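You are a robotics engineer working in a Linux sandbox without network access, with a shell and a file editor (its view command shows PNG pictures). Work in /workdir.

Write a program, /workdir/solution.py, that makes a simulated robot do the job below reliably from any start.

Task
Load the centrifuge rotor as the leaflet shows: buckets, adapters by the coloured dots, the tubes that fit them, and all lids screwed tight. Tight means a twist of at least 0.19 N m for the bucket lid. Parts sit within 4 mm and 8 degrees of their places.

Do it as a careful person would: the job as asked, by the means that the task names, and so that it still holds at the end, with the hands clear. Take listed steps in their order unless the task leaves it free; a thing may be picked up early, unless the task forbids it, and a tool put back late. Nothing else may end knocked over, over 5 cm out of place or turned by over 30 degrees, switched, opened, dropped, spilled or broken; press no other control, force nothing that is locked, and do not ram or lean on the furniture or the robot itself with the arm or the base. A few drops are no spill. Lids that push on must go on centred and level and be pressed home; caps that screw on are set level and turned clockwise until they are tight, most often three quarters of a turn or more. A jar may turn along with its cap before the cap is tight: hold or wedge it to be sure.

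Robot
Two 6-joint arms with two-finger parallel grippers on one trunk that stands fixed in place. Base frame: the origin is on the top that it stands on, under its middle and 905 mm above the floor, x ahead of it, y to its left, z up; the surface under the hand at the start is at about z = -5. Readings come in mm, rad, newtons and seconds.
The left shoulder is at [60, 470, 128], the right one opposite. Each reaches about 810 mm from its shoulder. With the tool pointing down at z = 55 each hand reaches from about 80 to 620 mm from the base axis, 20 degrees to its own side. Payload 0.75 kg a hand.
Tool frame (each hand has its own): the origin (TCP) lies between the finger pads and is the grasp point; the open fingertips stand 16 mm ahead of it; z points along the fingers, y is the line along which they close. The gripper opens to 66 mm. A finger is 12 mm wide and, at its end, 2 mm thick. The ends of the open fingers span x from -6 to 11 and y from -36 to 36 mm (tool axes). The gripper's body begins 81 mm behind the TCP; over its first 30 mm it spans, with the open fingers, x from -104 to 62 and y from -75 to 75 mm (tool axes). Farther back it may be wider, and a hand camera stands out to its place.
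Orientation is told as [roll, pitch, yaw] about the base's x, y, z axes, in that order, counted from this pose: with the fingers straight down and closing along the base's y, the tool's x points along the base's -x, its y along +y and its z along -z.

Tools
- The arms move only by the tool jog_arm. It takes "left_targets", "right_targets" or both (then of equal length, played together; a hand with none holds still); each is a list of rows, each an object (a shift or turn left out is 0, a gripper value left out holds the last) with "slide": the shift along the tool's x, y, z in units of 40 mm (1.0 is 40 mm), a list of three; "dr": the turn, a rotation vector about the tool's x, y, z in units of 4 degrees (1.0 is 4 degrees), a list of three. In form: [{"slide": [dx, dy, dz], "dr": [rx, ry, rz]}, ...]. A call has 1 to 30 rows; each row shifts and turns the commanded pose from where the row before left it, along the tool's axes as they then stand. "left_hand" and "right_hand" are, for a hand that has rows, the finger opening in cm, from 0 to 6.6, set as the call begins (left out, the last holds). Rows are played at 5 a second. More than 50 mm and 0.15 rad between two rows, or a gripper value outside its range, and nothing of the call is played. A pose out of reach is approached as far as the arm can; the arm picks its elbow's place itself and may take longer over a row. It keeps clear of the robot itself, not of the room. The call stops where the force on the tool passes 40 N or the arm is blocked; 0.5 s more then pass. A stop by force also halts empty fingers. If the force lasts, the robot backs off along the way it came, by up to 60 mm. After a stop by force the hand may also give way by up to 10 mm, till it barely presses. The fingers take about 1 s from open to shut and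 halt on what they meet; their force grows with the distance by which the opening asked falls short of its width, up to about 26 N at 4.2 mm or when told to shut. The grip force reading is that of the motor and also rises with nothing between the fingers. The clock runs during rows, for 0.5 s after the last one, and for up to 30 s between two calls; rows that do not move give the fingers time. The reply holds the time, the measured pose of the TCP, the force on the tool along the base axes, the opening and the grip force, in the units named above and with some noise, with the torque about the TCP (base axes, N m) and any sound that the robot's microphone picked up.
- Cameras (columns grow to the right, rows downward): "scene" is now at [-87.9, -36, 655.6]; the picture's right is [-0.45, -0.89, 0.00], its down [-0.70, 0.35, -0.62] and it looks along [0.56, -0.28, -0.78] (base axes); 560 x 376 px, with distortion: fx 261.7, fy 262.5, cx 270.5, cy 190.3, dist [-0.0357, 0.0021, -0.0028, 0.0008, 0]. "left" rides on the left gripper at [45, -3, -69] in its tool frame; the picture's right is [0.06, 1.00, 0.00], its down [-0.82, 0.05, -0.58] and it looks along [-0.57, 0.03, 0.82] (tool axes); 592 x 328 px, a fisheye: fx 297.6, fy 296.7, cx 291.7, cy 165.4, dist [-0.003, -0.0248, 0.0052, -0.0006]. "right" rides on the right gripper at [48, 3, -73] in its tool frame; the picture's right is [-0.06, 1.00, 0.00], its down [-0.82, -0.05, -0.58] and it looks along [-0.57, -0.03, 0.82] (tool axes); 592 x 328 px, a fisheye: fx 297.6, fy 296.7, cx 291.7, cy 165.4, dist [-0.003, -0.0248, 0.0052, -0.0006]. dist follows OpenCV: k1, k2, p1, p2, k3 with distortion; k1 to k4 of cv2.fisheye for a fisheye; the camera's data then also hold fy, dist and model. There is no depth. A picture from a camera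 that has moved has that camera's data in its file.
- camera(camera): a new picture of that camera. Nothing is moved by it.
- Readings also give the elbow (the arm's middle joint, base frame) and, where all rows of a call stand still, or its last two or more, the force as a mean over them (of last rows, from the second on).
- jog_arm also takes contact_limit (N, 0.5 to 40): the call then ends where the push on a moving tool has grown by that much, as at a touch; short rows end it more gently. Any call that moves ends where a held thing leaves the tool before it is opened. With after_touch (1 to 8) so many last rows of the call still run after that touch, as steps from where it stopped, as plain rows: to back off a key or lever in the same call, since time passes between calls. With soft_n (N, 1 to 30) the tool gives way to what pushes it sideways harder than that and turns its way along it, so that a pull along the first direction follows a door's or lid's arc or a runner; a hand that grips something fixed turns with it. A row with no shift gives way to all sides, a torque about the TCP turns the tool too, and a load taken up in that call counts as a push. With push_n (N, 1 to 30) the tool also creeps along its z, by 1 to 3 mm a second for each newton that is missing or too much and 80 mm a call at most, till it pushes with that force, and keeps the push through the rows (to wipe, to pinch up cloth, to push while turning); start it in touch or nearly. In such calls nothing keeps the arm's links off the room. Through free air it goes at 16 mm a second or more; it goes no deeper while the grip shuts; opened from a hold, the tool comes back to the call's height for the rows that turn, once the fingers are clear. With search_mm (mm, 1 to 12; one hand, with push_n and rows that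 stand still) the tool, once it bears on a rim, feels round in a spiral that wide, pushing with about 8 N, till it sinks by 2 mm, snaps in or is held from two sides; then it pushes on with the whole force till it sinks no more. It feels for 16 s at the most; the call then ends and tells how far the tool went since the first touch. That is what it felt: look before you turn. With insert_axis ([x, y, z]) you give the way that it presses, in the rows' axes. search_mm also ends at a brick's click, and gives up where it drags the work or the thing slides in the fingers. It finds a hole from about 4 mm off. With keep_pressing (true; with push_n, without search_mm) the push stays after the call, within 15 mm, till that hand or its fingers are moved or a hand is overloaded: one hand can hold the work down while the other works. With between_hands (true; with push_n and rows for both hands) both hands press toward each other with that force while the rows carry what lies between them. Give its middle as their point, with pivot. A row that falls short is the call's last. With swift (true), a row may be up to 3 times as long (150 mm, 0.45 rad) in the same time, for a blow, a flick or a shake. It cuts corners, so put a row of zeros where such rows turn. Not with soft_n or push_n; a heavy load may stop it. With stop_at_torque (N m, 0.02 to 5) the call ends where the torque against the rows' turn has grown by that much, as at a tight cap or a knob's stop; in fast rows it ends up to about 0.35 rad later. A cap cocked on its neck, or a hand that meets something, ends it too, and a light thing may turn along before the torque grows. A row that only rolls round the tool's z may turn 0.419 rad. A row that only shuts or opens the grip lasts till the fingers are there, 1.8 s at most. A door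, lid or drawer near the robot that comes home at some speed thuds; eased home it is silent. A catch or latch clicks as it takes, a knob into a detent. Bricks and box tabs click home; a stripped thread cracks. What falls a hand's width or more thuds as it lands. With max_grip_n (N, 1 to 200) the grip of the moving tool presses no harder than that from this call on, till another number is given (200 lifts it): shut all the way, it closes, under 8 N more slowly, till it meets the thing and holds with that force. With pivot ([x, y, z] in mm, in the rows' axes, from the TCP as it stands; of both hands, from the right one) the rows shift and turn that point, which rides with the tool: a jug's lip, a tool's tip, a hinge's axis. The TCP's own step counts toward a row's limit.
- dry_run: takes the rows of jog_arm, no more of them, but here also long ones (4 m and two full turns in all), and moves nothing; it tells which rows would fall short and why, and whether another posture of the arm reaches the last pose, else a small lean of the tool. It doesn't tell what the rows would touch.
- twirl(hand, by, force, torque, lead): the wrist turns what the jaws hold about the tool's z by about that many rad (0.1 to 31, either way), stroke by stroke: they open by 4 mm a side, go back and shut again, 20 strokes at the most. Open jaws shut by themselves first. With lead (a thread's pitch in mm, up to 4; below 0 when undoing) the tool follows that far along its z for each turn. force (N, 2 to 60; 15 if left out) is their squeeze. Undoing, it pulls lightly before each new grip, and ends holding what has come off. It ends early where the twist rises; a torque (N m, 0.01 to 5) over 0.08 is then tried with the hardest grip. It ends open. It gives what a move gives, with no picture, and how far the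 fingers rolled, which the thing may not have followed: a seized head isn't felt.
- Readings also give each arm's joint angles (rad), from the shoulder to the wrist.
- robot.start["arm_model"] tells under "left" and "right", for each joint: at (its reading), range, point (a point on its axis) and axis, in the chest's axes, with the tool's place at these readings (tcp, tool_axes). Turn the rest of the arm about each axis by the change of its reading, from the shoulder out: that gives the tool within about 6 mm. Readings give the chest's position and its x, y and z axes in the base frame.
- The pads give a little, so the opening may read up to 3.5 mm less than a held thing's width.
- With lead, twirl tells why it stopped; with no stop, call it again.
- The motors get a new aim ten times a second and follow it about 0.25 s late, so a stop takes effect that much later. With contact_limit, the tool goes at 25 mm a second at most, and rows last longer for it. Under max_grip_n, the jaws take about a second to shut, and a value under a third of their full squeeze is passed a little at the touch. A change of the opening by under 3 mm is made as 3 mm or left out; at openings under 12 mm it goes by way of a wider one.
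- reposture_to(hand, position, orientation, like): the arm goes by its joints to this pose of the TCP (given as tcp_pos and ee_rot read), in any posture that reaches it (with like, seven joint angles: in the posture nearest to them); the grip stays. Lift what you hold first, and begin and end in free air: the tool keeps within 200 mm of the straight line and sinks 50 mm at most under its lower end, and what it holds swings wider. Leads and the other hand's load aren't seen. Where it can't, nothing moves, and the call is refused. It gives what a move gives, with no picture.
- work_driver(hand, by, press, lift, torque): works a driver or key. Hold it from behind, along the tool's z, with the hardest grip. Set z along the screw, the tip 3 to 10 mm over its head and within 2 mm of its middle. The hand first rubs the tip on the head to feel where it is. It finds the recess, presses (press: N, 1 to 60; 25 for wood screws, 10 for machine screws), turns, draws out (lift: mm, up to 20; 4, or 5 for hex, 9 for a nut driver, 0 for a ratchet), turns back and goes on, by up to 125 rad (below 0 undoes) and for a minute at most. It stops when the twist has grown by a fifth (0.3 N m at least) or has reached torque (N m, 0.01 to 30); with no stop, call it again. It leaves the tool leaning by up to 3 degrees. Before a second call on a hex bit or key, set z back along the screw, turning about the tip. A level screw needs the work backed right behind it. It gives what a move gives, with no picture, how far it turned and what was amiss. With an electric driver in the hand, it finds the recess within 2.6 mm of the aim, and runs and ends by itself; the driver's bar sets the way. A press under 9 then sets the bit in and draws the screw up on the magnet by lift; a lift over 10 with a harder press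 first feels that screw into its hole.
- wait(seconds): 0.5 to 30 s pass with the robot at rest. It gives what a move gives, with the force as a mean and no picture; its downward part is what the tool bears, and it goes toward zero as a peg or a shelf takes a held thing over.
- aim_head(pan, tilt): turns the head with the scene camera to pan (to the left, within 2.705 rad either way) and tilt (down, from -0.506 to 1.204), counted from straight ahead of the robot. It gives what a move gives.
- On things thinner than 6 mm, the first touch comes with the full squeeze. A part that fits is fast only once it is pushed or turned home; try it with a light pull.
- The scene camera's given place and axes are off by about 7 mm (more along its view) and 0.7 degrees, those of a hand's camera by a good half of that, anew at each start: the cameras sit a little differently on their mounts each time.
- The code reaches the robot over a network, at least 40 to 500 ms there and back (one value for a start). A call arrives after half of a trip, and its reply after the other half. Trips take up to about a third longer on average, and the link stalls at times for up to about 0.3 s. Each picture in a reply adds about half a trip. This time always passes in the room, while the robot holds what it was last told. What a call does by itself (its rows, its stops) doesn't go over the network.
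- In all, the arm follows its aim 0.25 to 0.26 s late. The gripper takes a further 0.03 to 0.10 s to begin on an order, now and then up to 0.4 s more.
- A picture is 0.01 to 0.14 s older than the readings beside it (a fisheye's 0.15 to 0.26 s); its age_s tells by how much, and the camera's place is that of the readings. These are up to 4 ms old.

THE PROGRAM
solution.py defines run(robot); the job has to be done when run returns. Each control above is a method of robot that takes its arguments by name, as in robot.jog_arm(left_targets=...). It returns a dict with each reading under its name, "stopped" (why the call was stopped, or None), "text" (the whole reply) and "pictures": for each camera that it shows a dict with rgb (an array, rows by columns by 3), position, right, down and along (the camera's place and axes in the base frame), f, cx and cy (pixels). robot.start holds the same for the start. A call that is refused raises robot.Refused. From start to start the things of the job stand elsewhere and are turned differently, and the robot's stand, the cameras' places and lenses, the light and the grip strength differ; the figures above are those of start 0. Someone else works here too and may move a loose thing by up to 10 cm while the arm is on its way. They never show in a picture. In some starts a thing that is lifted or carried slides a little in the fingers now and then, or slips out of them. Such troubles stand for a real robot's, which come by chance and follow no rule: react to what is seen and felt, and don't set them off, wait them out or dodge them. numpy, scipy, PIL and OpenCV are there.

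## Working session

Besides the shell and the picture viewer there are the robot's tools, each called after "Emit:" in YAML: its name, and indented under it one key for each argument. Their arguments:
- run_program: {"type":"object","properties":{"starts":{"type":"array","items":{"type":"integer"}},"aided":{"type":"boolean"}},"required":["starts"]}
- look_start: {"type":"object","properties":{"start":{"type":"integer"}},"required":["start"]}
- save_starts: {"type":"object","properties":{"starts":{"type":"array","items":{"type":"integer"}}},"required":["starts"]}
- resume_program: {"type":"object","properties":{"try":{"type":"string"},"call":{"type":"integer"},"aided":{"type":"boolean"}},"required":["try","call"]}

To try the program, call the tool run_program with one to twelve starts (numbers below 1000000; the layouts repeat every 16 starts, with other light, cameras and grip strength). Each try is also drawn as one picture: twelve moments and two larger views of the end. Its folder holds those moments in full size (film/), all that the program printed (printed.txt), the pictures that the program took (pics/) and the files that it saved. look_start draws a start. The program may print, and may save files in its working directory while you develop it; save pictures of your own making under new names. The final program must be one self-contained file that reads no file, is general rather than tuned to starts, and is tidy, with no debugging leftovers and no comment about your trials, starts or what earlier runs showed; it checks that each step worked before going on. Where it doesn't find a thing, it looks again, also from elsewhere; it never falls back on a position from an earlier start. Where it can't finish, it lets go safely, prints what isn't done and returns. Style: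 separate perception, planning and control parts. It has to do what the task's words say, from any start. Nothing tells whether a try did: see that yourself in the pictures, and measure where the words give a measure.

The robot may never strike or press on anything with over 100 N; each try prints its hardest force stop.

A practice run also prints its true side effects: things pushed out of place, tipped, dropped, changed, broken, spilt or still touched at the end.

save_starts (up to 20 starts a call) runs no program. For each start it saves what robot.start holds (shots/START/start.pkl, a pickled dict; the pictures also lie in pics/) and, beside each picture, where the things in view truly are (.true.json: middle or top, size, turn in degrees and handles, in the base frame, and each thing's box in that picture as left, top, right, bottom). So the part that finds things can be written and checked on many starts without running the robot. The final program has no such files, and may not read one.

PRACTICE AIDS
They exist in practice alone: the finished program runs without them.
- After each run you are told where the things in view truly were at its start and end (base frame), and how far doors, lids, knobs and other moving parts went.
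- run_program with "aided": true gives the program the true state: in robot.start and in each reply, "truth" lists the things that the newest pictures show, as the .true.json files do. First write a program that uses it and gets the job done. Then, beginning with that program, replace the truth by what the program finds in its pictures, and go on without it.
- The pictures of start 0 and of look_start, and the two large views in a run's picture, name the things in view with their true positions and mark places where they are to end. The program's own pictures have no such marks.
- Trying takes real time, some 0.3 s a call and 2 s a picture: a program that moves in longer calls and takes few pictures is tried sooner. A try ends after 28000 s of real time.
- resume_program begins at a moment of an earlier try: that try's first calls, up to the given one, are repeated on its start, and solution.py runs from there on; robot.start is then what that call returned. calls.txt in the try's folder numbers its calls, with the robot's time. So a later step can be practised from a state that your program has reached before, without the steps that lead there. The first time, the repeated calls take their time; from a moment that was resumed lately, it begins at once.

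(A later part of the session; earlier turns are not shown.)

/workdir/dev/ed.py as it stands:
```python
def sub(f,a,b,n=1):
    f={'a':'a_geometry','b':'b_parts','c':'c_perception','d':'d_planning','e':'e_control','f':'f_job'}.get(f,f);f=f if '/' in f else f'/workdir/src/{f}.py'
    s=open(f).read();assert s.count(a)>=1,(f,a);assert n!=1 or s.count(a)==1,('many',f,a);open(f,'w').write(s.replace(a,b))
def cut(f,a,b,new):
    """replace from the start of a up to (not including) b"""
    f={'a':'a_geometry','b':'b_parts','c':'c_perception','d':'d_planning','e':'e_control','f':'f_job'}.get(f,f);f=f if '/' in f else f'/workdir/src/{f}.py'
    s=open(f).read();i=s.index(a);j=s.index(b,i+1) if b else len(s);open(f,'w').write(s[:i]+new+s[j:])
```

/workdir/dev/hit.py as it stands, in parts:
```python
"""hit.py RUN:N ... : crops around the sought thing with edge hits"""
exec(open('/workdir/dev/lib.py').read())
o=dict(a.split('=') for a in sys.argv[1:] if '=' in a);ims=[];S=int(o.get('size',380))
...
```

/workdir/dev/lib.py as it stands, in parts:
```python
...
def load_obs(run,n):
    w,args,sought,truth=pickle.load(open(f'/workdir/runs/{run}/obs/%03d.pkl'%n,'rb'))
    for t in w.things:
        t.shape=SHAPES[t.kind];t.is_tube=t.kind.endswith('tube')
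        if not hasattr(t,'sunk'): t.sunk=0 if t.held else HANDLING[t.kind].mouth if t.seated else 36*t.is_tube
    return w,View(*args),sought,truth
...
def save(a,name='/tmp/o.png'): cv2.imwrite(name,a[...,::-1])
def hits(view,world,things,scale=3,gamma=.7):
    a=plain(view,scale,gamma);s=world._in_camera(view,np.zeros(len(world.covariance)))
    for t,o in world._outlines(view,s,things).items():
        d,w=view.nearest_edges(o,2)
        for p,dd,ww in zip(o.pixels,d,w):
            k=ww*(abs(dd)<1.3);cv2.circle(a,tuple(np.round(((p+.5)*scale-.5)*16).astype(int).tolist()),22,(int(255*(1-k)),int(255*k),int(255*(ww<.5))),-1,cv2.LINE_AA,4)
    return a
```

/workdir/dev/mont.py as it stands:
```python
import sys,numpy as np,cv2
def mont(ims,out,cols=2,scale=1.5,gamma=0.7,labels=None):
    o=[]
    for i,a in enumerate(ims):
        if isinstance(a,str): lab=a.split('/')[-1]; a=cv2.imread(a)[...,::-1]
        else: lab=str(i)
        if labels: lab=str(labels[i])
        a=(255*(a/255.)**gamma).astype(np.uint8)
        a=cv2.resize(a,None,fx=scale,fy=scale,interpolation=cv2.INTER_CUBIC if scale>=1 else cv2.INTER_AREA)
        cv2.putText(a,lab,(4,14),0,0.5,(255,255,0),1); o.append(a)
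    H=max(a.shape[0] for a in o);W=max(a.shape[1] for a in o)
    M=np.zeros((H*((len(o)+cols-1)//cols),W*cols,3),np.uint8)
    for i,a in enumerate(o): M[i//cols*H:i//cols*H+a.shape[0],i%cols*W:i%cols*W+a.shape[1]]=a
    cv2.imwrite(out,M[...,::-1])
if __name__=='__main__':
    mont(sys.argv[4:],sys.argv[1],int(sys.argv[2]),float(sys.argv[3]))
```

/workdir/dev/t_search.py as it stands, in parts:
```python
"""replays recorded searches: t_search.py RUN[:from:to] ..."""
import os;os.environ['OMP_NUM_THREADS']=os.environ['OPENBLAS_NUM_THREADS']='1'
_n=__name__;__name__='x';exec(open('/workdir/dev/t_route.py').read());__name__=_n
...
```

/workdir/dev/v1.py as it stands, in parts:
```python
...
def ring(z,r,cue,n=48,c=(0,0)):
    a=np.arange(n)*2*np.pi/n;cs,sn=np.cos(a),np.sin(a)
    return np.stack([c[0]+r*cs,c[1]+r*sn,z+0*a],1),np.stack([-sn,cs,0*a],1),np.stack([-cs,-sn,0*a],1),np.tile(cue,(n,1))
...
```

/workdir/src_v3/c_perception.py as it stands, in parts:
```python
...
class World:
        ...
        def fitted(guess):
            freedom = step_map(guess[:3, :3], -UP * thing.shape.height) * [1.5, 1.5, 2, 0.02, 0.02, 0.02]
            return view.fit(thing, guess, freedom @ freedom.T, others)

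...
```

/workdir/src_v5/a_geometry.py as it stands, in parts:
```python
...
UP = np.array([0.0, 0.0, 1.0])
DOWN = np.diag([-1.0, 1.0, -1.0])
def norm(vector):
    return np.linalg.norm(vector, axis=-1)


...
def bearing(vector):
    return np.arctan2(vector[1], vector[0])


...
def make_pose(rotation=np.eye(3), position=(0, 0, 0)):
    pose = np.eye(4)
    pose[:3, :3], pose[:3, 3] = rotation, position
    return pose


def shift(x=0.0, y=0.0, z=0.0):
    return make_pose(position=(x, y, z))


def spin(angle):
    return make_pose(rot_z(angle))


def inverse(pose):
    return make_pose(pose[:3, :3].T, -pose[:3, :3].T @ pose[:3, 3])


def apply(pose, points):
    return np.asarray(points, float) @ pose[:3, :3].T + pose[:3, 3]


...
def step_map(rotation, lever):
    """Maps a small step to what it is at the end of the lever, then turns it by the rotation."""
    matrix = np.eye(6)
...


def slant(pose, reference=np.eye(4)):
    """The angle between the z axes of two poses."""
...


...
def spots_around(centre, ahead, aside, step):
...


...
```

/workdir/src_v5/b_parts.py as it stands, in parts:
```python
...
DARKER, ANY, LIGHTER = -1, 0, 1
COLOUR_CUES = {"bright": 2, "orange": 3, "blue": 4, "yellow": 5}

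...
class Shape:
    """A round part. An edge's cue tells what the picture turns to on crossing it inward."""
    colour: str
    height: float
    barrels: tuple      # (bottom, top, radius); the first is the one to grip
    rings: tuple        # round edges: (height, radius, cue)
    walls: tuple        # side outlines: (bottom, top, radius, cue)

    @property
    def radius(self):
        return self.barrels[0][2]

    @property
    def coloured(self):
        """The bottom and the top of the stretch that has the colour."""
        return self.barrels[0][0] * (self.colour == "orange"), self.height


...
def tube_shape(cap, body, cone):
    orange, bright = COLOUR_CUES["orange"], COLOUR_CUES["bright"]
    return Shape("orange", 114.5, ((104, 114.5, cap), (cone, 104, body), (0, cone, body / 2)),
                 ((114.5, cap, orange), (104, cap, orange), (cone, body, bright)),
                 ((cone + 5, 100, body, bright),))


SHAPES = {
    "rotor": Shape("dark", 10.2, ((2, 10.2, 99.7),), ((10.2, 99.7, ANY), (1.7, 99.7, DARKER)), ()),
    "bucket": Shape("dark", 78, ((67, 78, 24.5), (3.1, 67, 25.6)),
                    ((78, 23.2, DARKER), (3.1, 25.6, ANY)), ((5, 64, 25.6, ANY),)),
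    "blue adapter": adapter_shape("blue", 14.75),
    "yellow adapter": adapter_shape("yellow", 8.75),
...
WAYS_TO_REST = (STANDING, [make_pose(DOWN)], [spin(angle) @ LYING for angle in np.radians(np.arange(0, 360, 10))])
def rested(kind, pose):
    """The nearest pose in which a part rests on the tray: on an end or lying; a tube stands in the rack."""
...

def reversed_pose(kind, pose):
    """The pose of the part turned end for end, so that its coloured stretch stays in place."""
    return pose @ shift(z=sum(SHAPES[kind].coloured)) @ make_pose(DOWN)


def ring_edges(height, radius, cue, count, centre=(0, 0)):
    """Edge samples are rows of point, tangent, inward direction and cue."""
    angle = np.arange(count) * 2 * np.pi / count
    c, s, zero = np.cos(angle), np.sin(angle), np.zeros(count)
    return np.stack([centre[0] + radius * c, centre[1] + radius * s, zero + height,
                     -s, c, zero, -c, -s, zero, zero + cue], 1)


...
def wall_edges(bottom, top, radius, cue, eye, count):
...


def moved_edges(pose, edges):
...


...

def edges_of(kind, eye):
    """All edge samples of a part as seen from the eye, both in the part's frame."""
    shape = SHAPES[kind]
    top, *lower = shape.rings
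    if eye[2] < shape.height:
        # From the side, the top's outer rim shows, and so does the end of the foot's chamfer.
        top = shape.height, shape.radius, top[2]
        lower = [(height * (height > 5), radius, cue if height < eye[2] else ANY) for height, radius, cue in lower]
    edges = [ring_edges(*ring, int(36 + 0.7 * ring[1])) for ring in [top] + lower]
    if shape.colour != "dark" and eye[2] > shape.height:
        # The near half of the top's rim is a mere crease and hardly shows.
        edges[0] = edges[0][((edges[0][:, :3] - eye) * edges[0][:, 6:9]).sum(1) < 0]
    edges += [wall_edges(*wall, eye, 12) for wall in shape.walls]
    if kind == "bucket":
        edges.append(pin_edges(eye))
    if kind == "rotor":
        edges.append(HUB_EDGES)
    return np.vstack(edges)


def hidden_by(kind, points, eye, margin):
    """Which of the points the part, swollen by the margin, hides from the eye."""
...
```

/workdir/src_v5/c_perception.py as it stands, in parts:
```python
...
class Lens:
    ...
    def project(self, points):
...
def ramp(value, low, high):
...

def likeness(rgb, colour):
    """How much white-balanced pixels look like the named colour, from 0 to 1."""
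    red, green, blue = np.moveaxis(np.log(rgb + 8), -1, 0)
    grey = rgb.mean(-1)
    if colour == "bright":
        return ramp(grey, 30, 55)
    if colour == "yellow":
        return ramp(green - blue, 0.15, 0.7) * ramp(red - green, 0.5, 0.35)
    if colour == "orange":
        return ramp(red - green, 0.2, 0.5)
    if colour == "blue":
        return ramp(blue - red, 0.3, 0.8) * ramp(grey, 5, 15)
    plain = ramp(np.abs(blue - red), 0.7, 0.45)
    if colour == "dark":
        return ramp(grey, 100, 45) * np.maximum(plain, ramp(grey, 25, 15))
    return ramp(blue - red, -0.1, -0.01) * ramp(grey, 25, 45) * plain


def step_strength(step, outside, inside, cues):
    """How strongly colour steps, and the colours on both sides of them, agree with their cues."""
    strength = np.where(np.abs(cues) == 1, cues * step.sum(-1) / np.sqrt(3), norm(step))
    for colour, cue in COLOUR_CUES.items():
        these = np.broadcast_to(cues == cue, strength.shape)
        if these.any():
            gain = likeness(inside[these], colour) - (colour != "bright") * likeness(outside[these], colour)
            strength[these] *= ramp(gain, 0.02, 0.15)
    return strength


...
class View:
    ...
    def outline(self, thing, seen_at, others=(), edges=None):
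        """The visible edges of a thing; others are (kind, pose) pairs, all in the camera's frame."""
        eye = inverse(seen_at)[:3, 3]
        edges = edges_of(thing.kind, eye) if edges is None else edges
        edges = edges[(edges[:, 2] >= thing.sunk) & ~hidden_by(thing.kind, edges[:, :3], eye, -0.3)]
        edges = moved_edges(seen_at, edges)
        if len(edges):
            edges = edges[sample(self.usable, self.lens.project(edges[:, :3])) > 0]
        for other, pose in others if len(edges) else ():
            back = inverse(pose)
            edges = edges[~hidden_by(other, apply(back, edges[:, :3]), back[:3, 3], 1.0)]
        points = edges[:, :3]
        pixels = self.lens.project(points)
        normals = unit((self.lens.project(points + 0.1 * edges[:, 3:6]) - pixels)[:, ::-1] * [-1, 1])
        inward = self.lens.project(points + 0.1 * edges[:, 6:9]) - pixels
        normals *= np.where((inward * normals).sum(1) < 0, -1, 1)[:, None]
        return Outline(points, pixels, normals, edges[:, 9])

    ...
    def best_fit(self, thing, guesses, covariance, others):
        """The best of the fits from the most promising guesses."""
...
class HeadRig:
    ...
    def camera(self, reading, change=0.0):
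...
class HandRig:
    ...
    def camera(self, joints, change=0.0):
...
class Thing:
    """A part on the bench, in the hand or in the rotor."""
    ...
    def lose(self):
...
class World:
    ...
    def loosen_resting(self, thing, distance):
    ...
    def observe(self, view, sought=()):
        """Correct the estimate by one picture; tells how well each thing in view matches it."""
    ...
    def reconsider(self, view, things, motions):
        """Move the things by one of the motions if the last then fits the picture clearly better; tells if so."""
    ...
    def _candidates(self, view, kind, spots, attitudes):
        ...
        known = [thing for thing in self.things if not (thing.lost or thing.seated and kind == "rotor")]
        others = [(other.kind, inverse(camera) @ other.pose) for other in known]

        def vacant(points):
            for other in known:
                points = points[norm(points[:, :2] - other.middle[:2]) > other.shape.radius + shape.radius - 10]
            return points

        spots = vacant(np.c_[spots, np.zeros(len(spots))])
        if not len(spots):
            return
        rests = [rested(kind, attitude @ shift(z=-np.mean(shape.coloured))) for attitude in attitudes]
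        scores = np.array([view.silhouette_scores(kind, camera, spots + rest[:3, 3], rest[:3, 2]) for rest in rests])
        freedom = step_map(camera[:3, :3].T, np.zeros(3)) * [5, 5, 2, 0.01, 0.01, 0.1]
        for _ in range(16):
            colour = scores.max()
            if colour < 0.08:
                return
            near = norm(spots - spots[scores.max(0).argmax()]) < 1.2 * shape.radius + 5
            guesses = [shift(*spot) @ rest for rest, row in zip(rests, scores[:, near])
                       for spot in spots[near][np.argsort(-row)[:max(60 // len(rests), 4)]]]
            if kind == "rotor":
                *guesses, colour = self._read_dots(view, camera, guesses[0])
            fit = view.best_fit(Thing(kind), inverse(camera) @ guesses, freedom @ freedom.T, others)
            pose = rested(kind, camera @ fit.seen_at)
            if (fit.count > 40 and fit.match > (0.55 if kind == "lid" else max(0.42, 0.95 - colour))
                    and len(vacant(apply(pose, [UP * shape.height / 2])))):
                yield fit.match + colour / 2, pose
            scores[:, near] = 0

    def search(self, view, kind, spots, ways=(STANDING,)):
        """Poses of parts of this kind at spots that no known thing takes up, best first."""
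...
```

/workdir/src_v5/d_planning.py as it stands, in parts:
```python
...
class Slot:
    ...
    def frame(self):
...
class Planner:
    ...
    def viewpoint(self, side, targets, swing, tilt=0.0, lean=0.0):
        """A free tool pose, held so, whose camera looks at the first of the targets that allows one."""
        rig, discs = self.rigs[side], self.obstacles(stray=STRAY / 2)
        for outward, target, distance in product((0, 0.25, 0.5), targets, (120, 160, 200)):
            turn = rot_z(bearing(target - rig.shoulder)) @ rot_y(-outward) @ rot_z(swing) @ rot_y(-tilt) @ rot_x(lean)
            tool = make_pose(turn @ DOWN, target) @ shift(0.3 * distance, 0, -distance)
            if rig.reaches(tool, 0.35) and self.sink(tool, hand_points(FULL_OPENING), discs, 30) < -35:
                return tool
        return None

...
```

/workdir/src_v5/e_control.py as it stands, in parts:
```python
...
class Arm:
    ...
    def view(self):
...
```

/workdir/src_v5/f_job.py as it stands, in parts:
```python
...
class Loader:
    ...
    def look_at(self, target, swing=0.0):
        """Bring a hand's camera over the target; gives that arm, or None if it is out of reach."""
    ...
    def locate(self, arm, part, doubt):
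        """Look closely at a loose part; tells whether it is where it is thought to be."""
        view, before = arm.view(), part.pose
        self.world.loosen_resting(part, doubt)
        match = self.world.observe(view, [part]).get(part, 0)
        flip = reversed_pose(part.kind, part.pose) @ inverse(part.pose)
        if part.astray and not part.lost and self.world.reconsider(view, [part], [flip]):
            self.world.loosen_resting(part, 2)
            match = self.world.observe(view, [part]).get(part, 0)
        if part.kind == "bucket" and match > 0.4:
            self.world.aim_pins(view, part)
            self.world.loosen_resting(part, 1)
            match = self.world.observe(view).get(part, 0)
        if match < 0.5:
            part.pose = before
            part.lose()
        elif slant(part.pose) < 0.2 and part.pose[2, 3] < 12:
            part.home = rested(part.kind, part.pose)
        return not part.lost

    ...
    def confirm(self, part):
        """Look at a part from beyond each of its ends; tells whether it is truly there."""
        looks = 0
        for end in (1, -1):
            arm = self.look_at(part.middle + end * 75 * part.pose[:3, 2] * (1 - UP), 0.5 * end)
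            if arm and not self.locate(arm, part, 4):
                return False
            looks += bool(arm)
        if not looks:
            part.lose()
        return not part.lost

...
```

View /tmp/o.png

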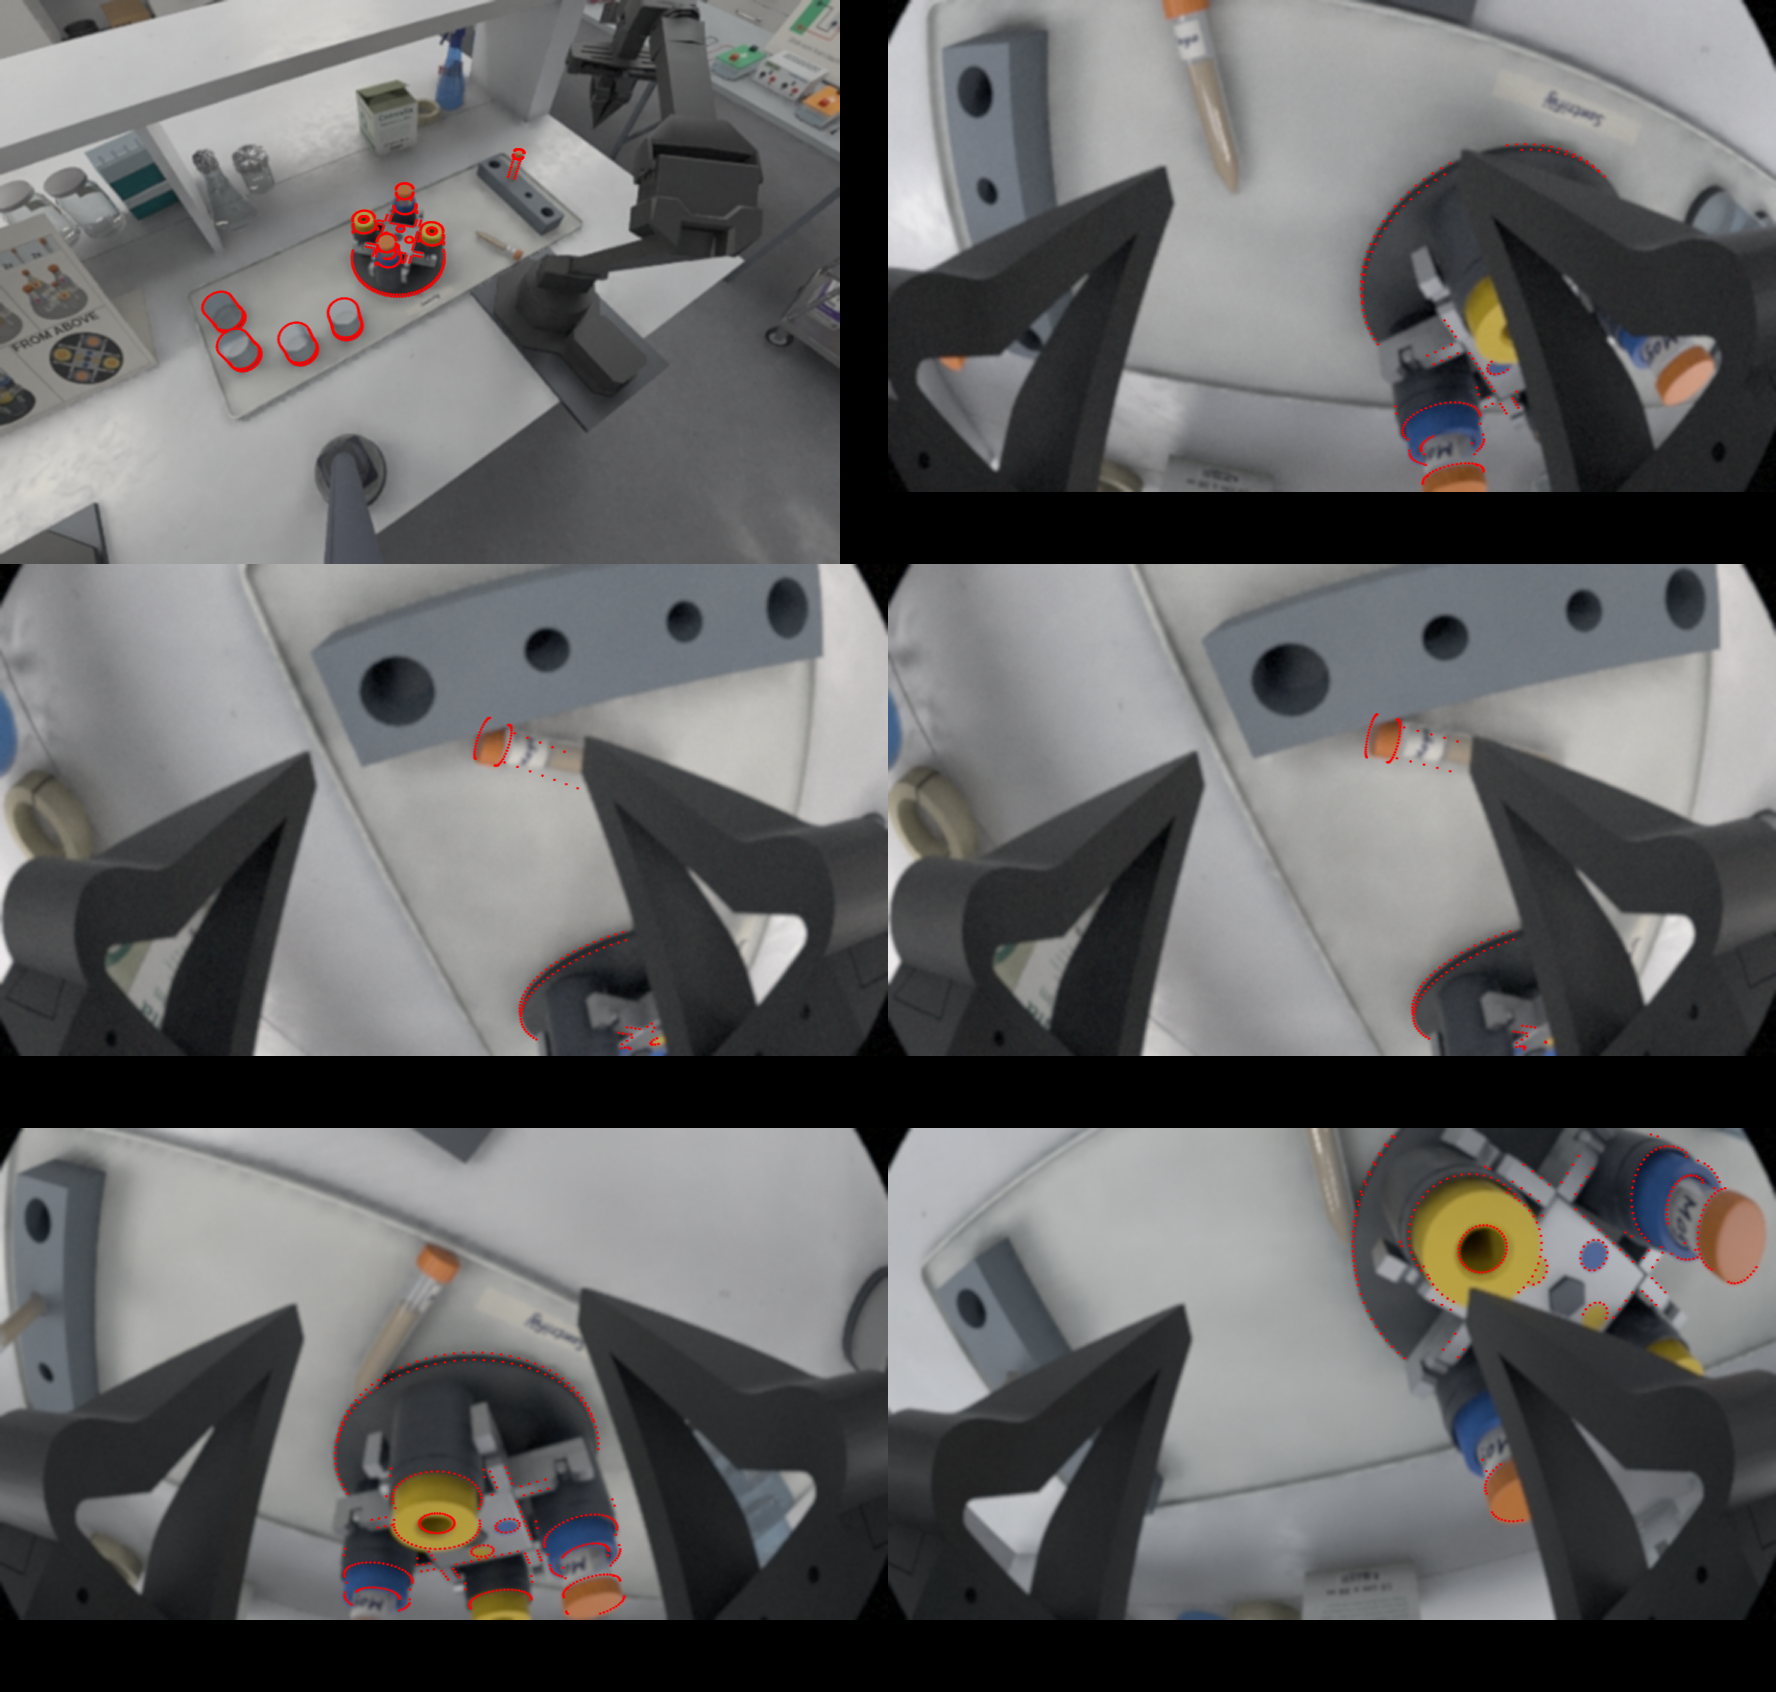

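```bash
cd /workdir && cat > /tmp/e1.py <<'EOF'
exec(open('/workdir/dev/ed.py').read())
cut('b','def reversed_pose','def ring_edges','''def look_alikes(kind, pose):
    """Poses that leave a part's coloured stretch in place: end for end or, if it lies, turned round."""
    half = np.mean(SHAPES[kind].coloured)
    if abs(pose[2, 2]) > 0.7:
        return [pose @ shift(z=2 * half) @ make_pose(DOWN)]
    centre = shift(*apply(pose, UP * half))
    return [centre @ spin(turn) @ inverse(centre) @ pose for turn in np.radians(np.arange(0, 360, 2))]


''')
sub('b','''    edges += [wall_edges(*wall, eye, 12) for wall in shape.walls]
''','''    broadside = norm(eye[:2]) > 1.5 * abs(eye[2] - shape.height / 2)
    edges += [wall_edges(*wall, eye, int(shape.height / 4) if broadside else 12) for wall in shape.walls]
''')
sub('c','''            fit = view.best_fit(Thing(kind), inverse(camera) @ guesses, freedom @ freedom.T, others)
            pose = rested(kind, camera @ fit.seen_at)
''','''            fit, pose = fitted(guesses)
            if abs(pose[2, 2]) < 0.7:
                fit, pose = fitted(look_alikes(kind, pose))
''')
sub('c','''        spots = vacant(np.c_[spots, np.zeros(len(spots))])
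''','''        def fitted(poses):
            freedom = step_map(camera[:3, :3].T, np.zeros(3)) * [5, 5, 2, 0.01, 0.01, 0.1]
            best = view.best_fit(Thing(kind), inverse(camera) @ poses, freedom @ freedom.T, others)
            return best, rested(kind, camera @ best.seen_at)

        spots = vacant(np.c_[spots, np.zeros(len(spots))])
''')
sub('c','''        freedom = step_map(camera[:3, :3].T, np.zeros(3)) * [5, 5, 2, 0.01, 0.01, 0.1]
        for _ in range(16):''','''        for _ in range(16):''')
sub('f','''        flip = reversed_pose(part.kind, part.pose) @ inverse(part.pose)
        if part.astray and not part.lost and self.world.reconsider(view, [part], [flip]):''','''        turns = look_alikes(part.kind, part.pose) @ inverse(part.pose)
        if part.astray and not part.lost and self.world.reconsider(view, [part], turns):''')
sub('f','''        """Look at a part from beyond each of its ends; tells whether it is truly there."""
        looks = 0
        for end in (1, -1):
            arm = self.look_at(part.middle + end * 75 * part.pose[:3, 2] * (1 - UP), 0.5 * end)''','''        """Look at a part from each of its ends; tells whether it is truly there."""
        looks, beyond = 0, (10 if part.is_tube else 75) * part.pose[:3, 2] * (1 - UP)
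        for end in (1, -1):
            arm = self.look_at(part.middle + end * beyond, 0.5 * end)''')
sub('d','product((0, 0.25, 0.5), targets','product((0, 0.25, 0.5, -0.3), targets')
EOF
python3 /tmp/e1.py; grep -n "reversed_pose" src/*.py dev/*.py | cut -c1-100
cat > dev/t_tube.py <<'EOF'
"""lying tubes: search + locate on stored pictures"""
import os;os.environ['OMP_NUM_THREADS']=os.environ['OPENBLAS_NUM_THREADS']='1'
exec(open('/workdir/dev/lib.py').read());cv2.setNumThreads(1)
def one(a):
    r,ns=a;out=[]
    for n in ns:
        w,v,_,T=load_obs(r,n);U=[x for x in T if 'culture' in x['name'] and 80<x['tilt']<100]
        if not U: continue
        x=U[0];k=x['name'].replace(' culture','');c=np.array(x['centre'])
        t=[t for t in w.things if t.kind==k and (t.lost or slant(t.pose)>.5) and not t.held]
        if not t: continue
        t=t[0];t.lose();P=w.search(v,k,spots_around(c,90,90,4),WAYS_TO_REST);s='%s%d'%('h' if v.lens.fisheye else 'S',n)
        if P:
            t.pose=P[0];t.misses=0;t.sunk=Thing(k).sunk*(slant(P[0])<.5);s+=' d%.0f a%.0f'%(norm((t.middle-c)[:2]),np.degrees(bearing(P[0][:,2])))
            if v.lens.fisheye:
                w.loosen_resting(t,4);m=w.observe(v,[t]).get(t,0)
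                if not t.lost and w.reconsider(v,[t],look_alikes(k,t.pose)@inverse(t.pose)): w.loosen_resting(t,2);m=w.observe(v,[t]).get(t,0);s+='R'
                s+='>%.0f m%.2f'%(np.degrees(bearing(t.pose[:,2])),m)
        out.append(s)
    return r+': '+'; '.join(out)
from multiprocessing import Pool
A=[('020_start11',range(107,112)),('020_start10',range(136,144)),('020_start15',[111,112,113,118,125,126]),('018_start11',[106,108,112,120,127,136,158,159,168,268,275]),('018_start15',[115,116,122,123]),('018_start12',[109,110,116])]
with Pool(2) as p: print('\n'.join(p.map(one,A,1)))
EOF
time python3 dev/t_tube.py
```

```text
020_start11: S107 d17 a-152; h108; h109; h110; h111 d6 a-158>-158 m0.56
020_start10: h136 d4 a-38>-38 m0.44; h137; h138 d4 a-38>-39 m0.38; h139; h140; h141 d4 a-38>-37 m0.60; h142; h143
020_start15: S111; h112 d3 a-174>-174 m0.70; h113; h118 d4 a-177>-176 m0.60; h125 d44 a83>159 m0.37; h126
018_start11: S106; h108 d4 a70>71 m0.41; h112 d3 a71R>82 m0.57; h120 d4 a77>78 m0.56; h127 d3 a77>78 m0.59; h136 d4 a76>77 m0.61; h158 d2 a69R>77 m0.60; h159 d2 a70>71 m0.39; h168 d2 a70>72 m0.43; h268 d9 a77>77 m0.41; h275
018_start15: S115 d10 a-88; h116 d7 a-95>-97 m0.47; S122 d10 a-86; h123 d7 a-97>-100 m0.54
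018_start12: S109 d13 a72; h110 d2 a84>84 m0.64; h116 d2 a84>84 m0.66
real	0m26.866s
user	0m47.803s
sys	0m0.318s
```

```bash
cd /workdir && cat > /tmp/v.py <<'EOF'
exec(open('/workdir/dev/lib.py').read())
ims=[]
for r,n in [('020_start11',111),('020_start10',136),('020_start15',112),('018_start11',108),('018_start11',136),('018_start11',268),('018_start15',116),('018_start12',110)]:
    w,v,_,T=load_obs(r,n);x=[x for x in T if 'culture' in x['name'] and 80<x['tilt']<100][0];k=x['name'].replace(' culture','');c=np.array(x['centre'])
    t=[t for t in w.things if t.kind==k and (t.lost or slant(t.pose)>.5) and not t.held][0];t.lose();P=w.search(v,k,spots_around(c,90,90,4),WAYS_TO_REST)
    t.pose=P[0];t.misses=0;t.sunk=0
    a=hits(v,w,[t],3);p=(v.lens.project(apply(inverse(v.rig.camera(v.reading)),t.middle))*3).astype(int)
    a=np.pad(a,((300,300),(300,300),(0,0)));ims.append(a[p[1]+70:p[1]+530,p[0]+70:p[0]+530])
save(np.vstack([np.hstack(ims[:4]),np.hstack(ims[4:])]))
EOF
python3 /tmp/v.py
```

```text
(no output)
```

View /tmp/o.png

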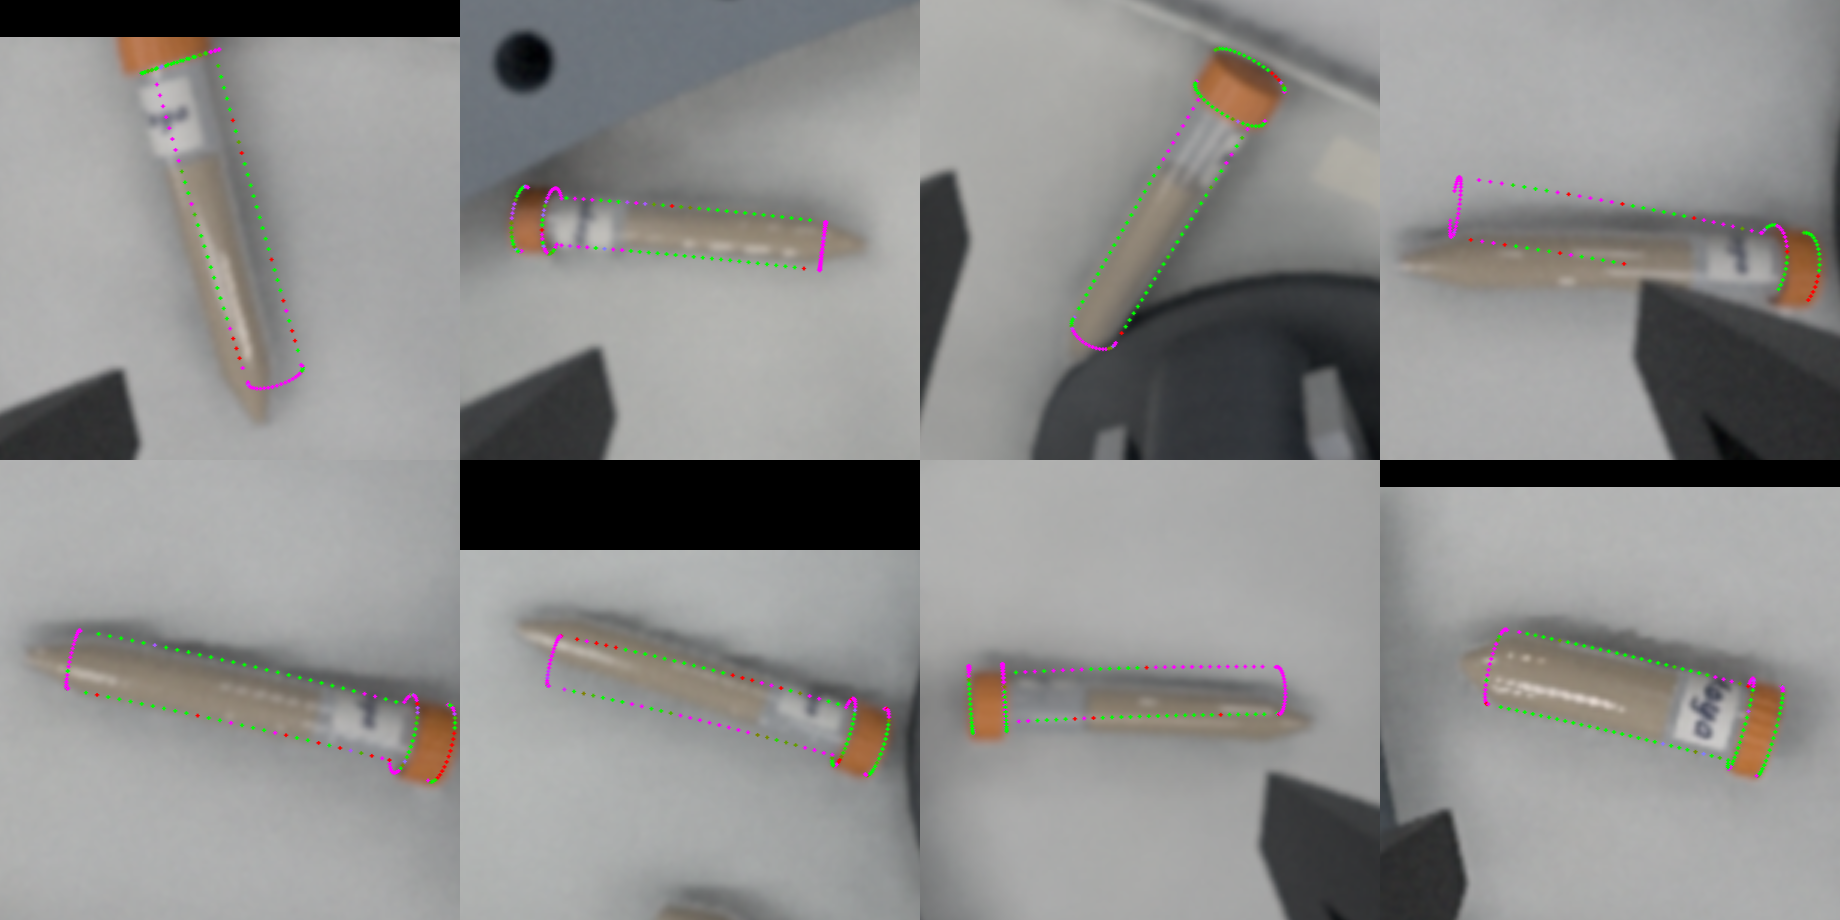

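```bash
cd /workdir && cat > /tmp/e1.py <<'EOF'
exec(open('/workdir/dev/ed.py').read())
sub('b','"yellow": 5}','"yellow": 5, "broth": 6}')
sub('b','''    walls: tuple        # side outlines: (bottom, top, radius, cue)
''','''    walls: tuple        # side outlines: (bottom, top, radius, cue)
    flanks: tuple = ()  # what shows in place of the walls and the last ring when it is seen broadside
''')
sub('b','''    orange, bright = COLOUR_CUES["orange"], COLOUR_CUES["bright"]
''','''    orange, bright, broth = (COLOUR_CUES[colour] for colour in ("orange", "bright", "broth"))
''')
sub('b','''                 ((cone + 5, 100, body, bright),))''','''                 ((cone + 5, 100, body, bright),),
                 ((105.5, 113, cap, orange), (cone + 3, 45, body - 0.8, broth), (47, 72, body - 0.8, broth)))''')
cut('b','def edges_of','    if kind == "bucket":\n        edges.append(pin','''def edges_of(kind, eye):
    """All edge samples of a part as seen from the eye, both in the part's frame."""
    shape = SHAPES[kind]
    (top, *lower), walls = shape.rings, shape.walls
    if shape.flanks and norm(eye[:2]) > 1.3 * abs(eye[2] - shape.height / 2):
        lower, walls = lower[:-1], shape.flanks
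    elif eye[2] < shape.height:
        # From the side, the top's outer rim shows, and so does the end of the foot's chamfer.
        top = shape.height, shape.radius, top[2]
        lower = [(height * (height > 5), radius, cue if height < eye[2] else ANY) for height, radius, cue in lower]
    edges = [ring_edges(*ring, int(36 + 0.7 * ring[1])) for ring in [top] + lower]
    if shape.colour != "dark" and eye[2] > shape.height:
        # The near half of the top's rim is a mere crease and hardly shows.
        edges[0] = edges[0][((edges[0][:, :3] - eye) * edges[0][:, 6:9]).sum(1) < 0]
    edges += [wall_edges(*wall, eye, 12) for wall in walls]
''')
sub('c','''    if colour == "blue":
''','''    if colour == "broth":
        return ramp(red - blue, 0.06, 0.3)
    if colour == "blue":
''')
EOF
python3 /tmp/e1.py; python3 dev/t_tube.py; python3 /tmp/v.py
```

```text
020_start11: S107 d12 a-171; h108; h109; h110; h111
020_start10: h136 d105 a140>141 m0.57; h137 d2 a-42>-39 m0.52; h138 d29 a-10>-9 m0.48; h139 d2 a-42>-39 m0.57; h140; h141 d106 a144>143 m0.66; h142 d2 a-40>-39 m0.53; h143
020_start15: S111 d101 a-10; h112 d3 a-174>-174 m0.86; h113; h118 d2 a-177>-176 m0.74; h125 d12 a-165>-171 m0.83; h126
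018_start11: S106; h108 d5 a69>71 m0.67; h112; h120; h127; h136; h158; h159; h168; h268; h275
018_start15: S115; h116 d6 a-105>-102 m0.67; S122 d26 a-68; h123 d4 a-102>-99 m0.73
018_start12: S109 d102 a-88; h110 d103 a-97>-97 m0.77; h116 d103 a-96>-95 m0.78Traceback (most recent call last):
  File "/tmp/v.py", line 6, in <module>
    t.pose=P[0];t.misses=0;t.sunk=0
           ~^^^
IndexError: list index out of range
```

View /tmp/o.png

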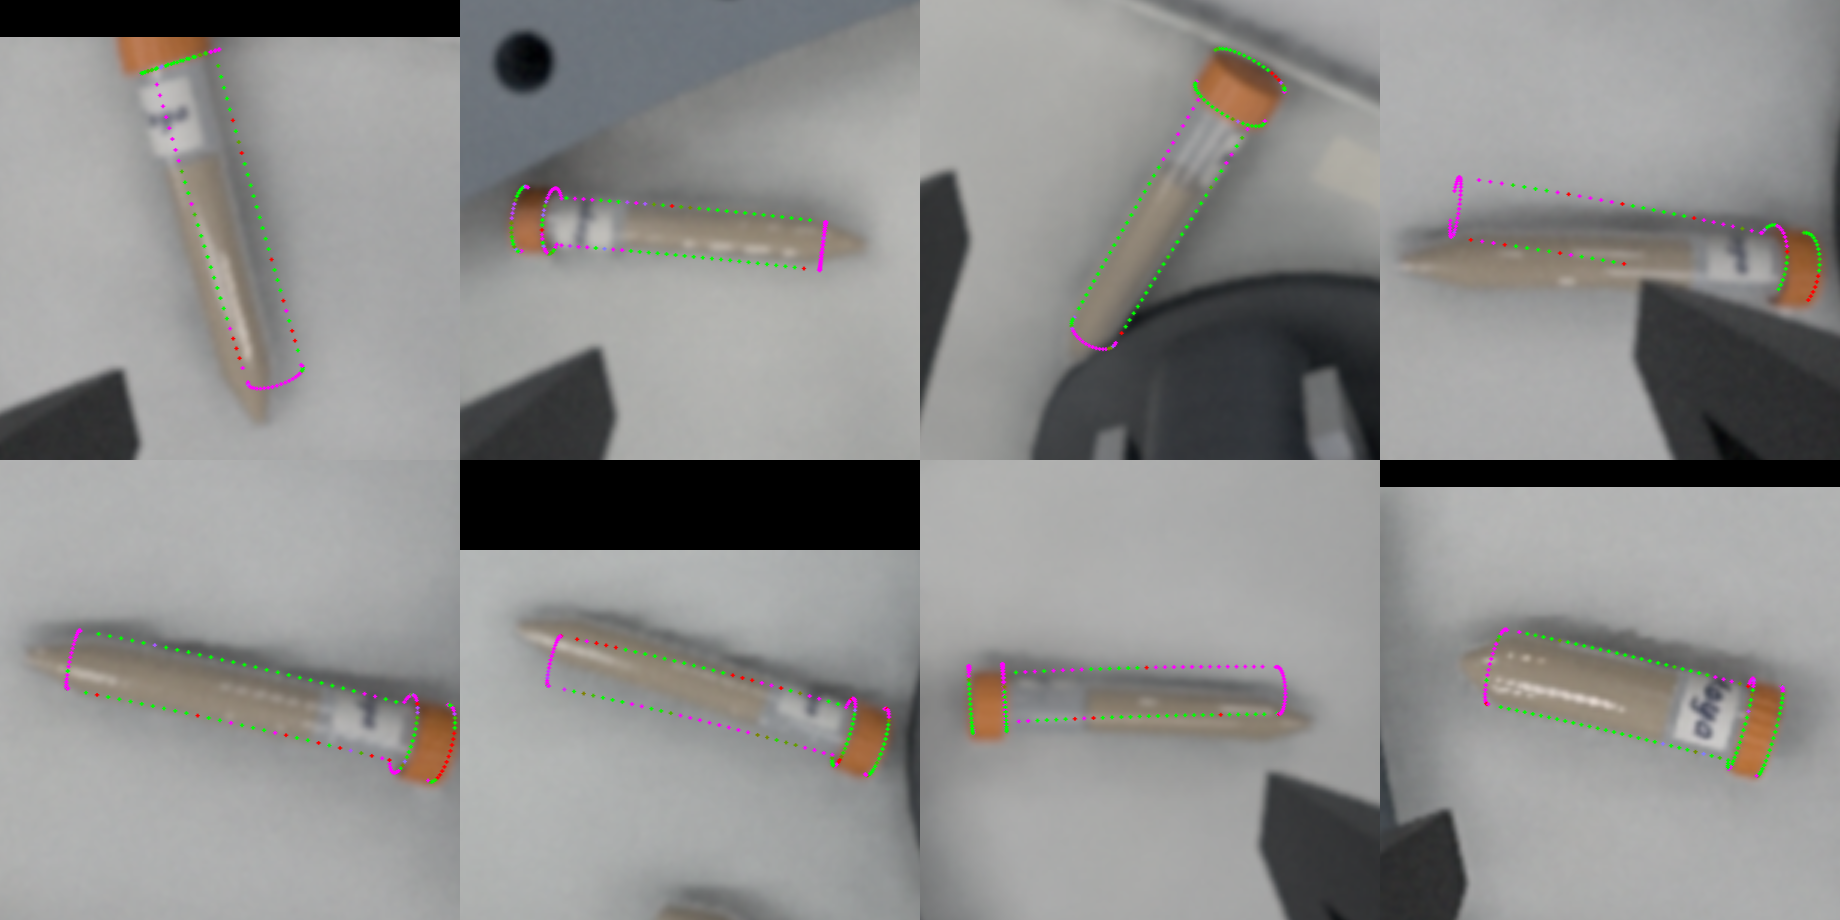

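```bash
cd /workdir && cat > /tmp/e1.py <<'EOF'
exec(open('/workdir/dev/ed.py').read())
sub('c','''            strength[these] *= ramp(gain, 0.02, 0.15)
''','''            # The broth in a tube stands out by its hue alone.
            strength[these] = 16 * gain if colour == "broth" else strength[these] * ramp(gain, 0.02, 0.15)
''')
EOF
python3 /tmp/e1.py; python3 dev/t_tube.py; sed -i 's/^    t.pose=P\[0\]/    if not P: ims.append(np.zeros((460,460,3),np.uint8));continue\n    t.pose=P[0]/' /tmp/v.py; python3 /tmp/v.py
```

```text
020_start11: S107 d12 a-171; h108; h109; h110; h111
020_start10: h136 d105 a140>141 m0.57; h137 d2 a-42>-39 m0.52; h138 d29 a-10>-9 m0.48; h139 d2 a-42>-39 m0.57; h140; h141 d106 a144>143 m0.66; h142 d2 a-40>-39 m0.53; h143
020_start15: S111 d101 a-10; h112 d3 a-174>-174 m0.86; h113; h118 d2 a-177>-176 m0.74; h125 d12 a-165>-171 m0.83; h126
018_start11: S106; h108 d5 a69>71 m0.67; h112; h120; h127; h136; h158; h159; h168; h268; h275
018_start15: S115; h116 d6 a-105>-102 m0.67; S122 d26 a-68; h123 d4 a-102>-99 m0.73
018_start12: S109 d102 a-88; h110 d103 a-97>-97 m0.77; h116 d103 a-96>-95 m0.78
```

View /tmp/o.png

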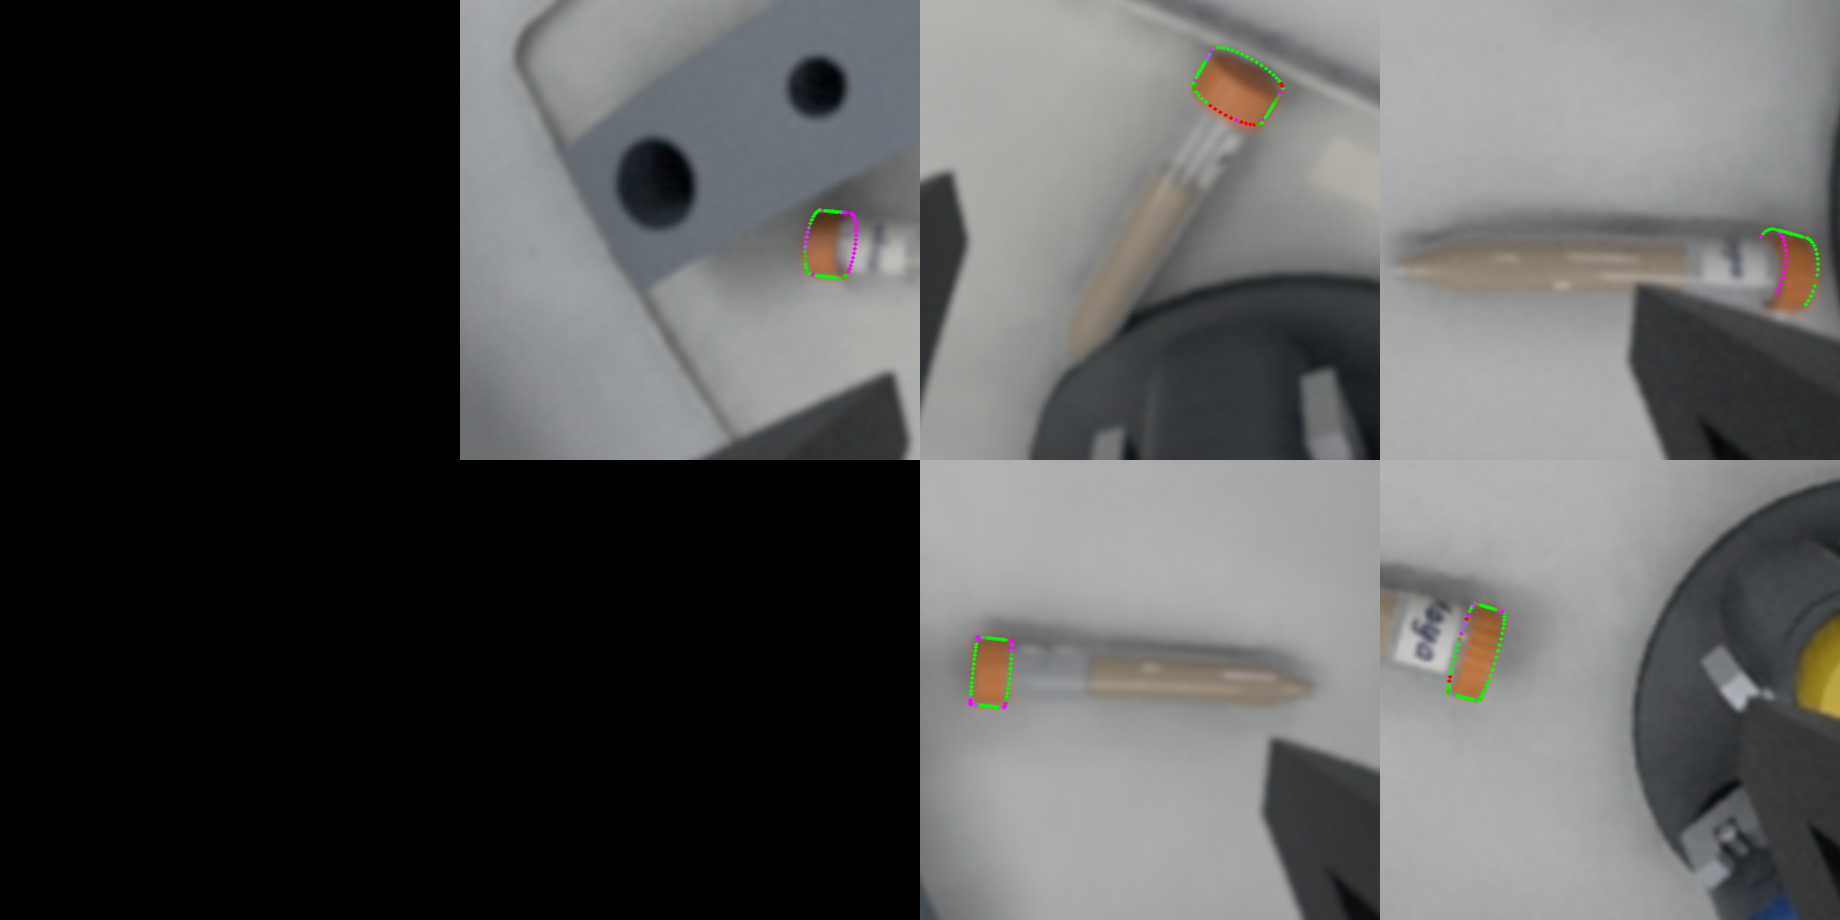

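```bash
cd /workdir && cat > /tmp/e1.py <<'EOF'
exec(open('/workdir/dev/ed.py').read())
sub('c','''        edges = edges[(edges[:, 2] >= thing.sunk) & ~hidden_by(thing.kind, edges[:, :3], eye, -0.3)]
        edges = moved_edges(seen_at, edges)
''','''        hidden = hidden_by(thing.kind, edges[:, :3], eye, -0.3) & (edges[:, 9] != COLOUR_CUES["broth"])
        edges = moved_edges(seen_at, edges[(edges[:, 2] >= thing.sunk) & ~hidden])
''')
EOF
python3 /tmp/e1.py; python3 dev/t_tube.py; python3 /tmp/v.py
```

```text
020_start11: S107 d4 a-160; h108; h109; h110; h111
020_start10: h136 d3 a-39>-38 m0.48; h137 d2 a-39>-39 m0.53; h138; h139 d2 a-39>-39 m0.57; h140; h141 d6 a-36>-36 m0.50; h142 d3 a-39>-39 m0.52; h143
020_start15: S111 d2 a-177; h112 d3 a-174>-174 m0.71; h113; h118 d3 a-176>-173 m0.68; h125 d5 a-174>-174 m0.73; h126
018_start11: S106; h108 d88 a-168R>80 m0.60; h112 d5 a80>81 m0.55; h120; h127; h136; h158; h159; h168 d5 a78>78 m0.56; h268; h275
018_start15: S115; h116 d3 a-102>-102 m0.63; S122 d27 a-66; h123 d3 a-100>-100 m0.69
018_start12: S109 d1 a81; h110 d103 a-97>-97 m0.47; h116 d103 a-96>-95 m0.55
```

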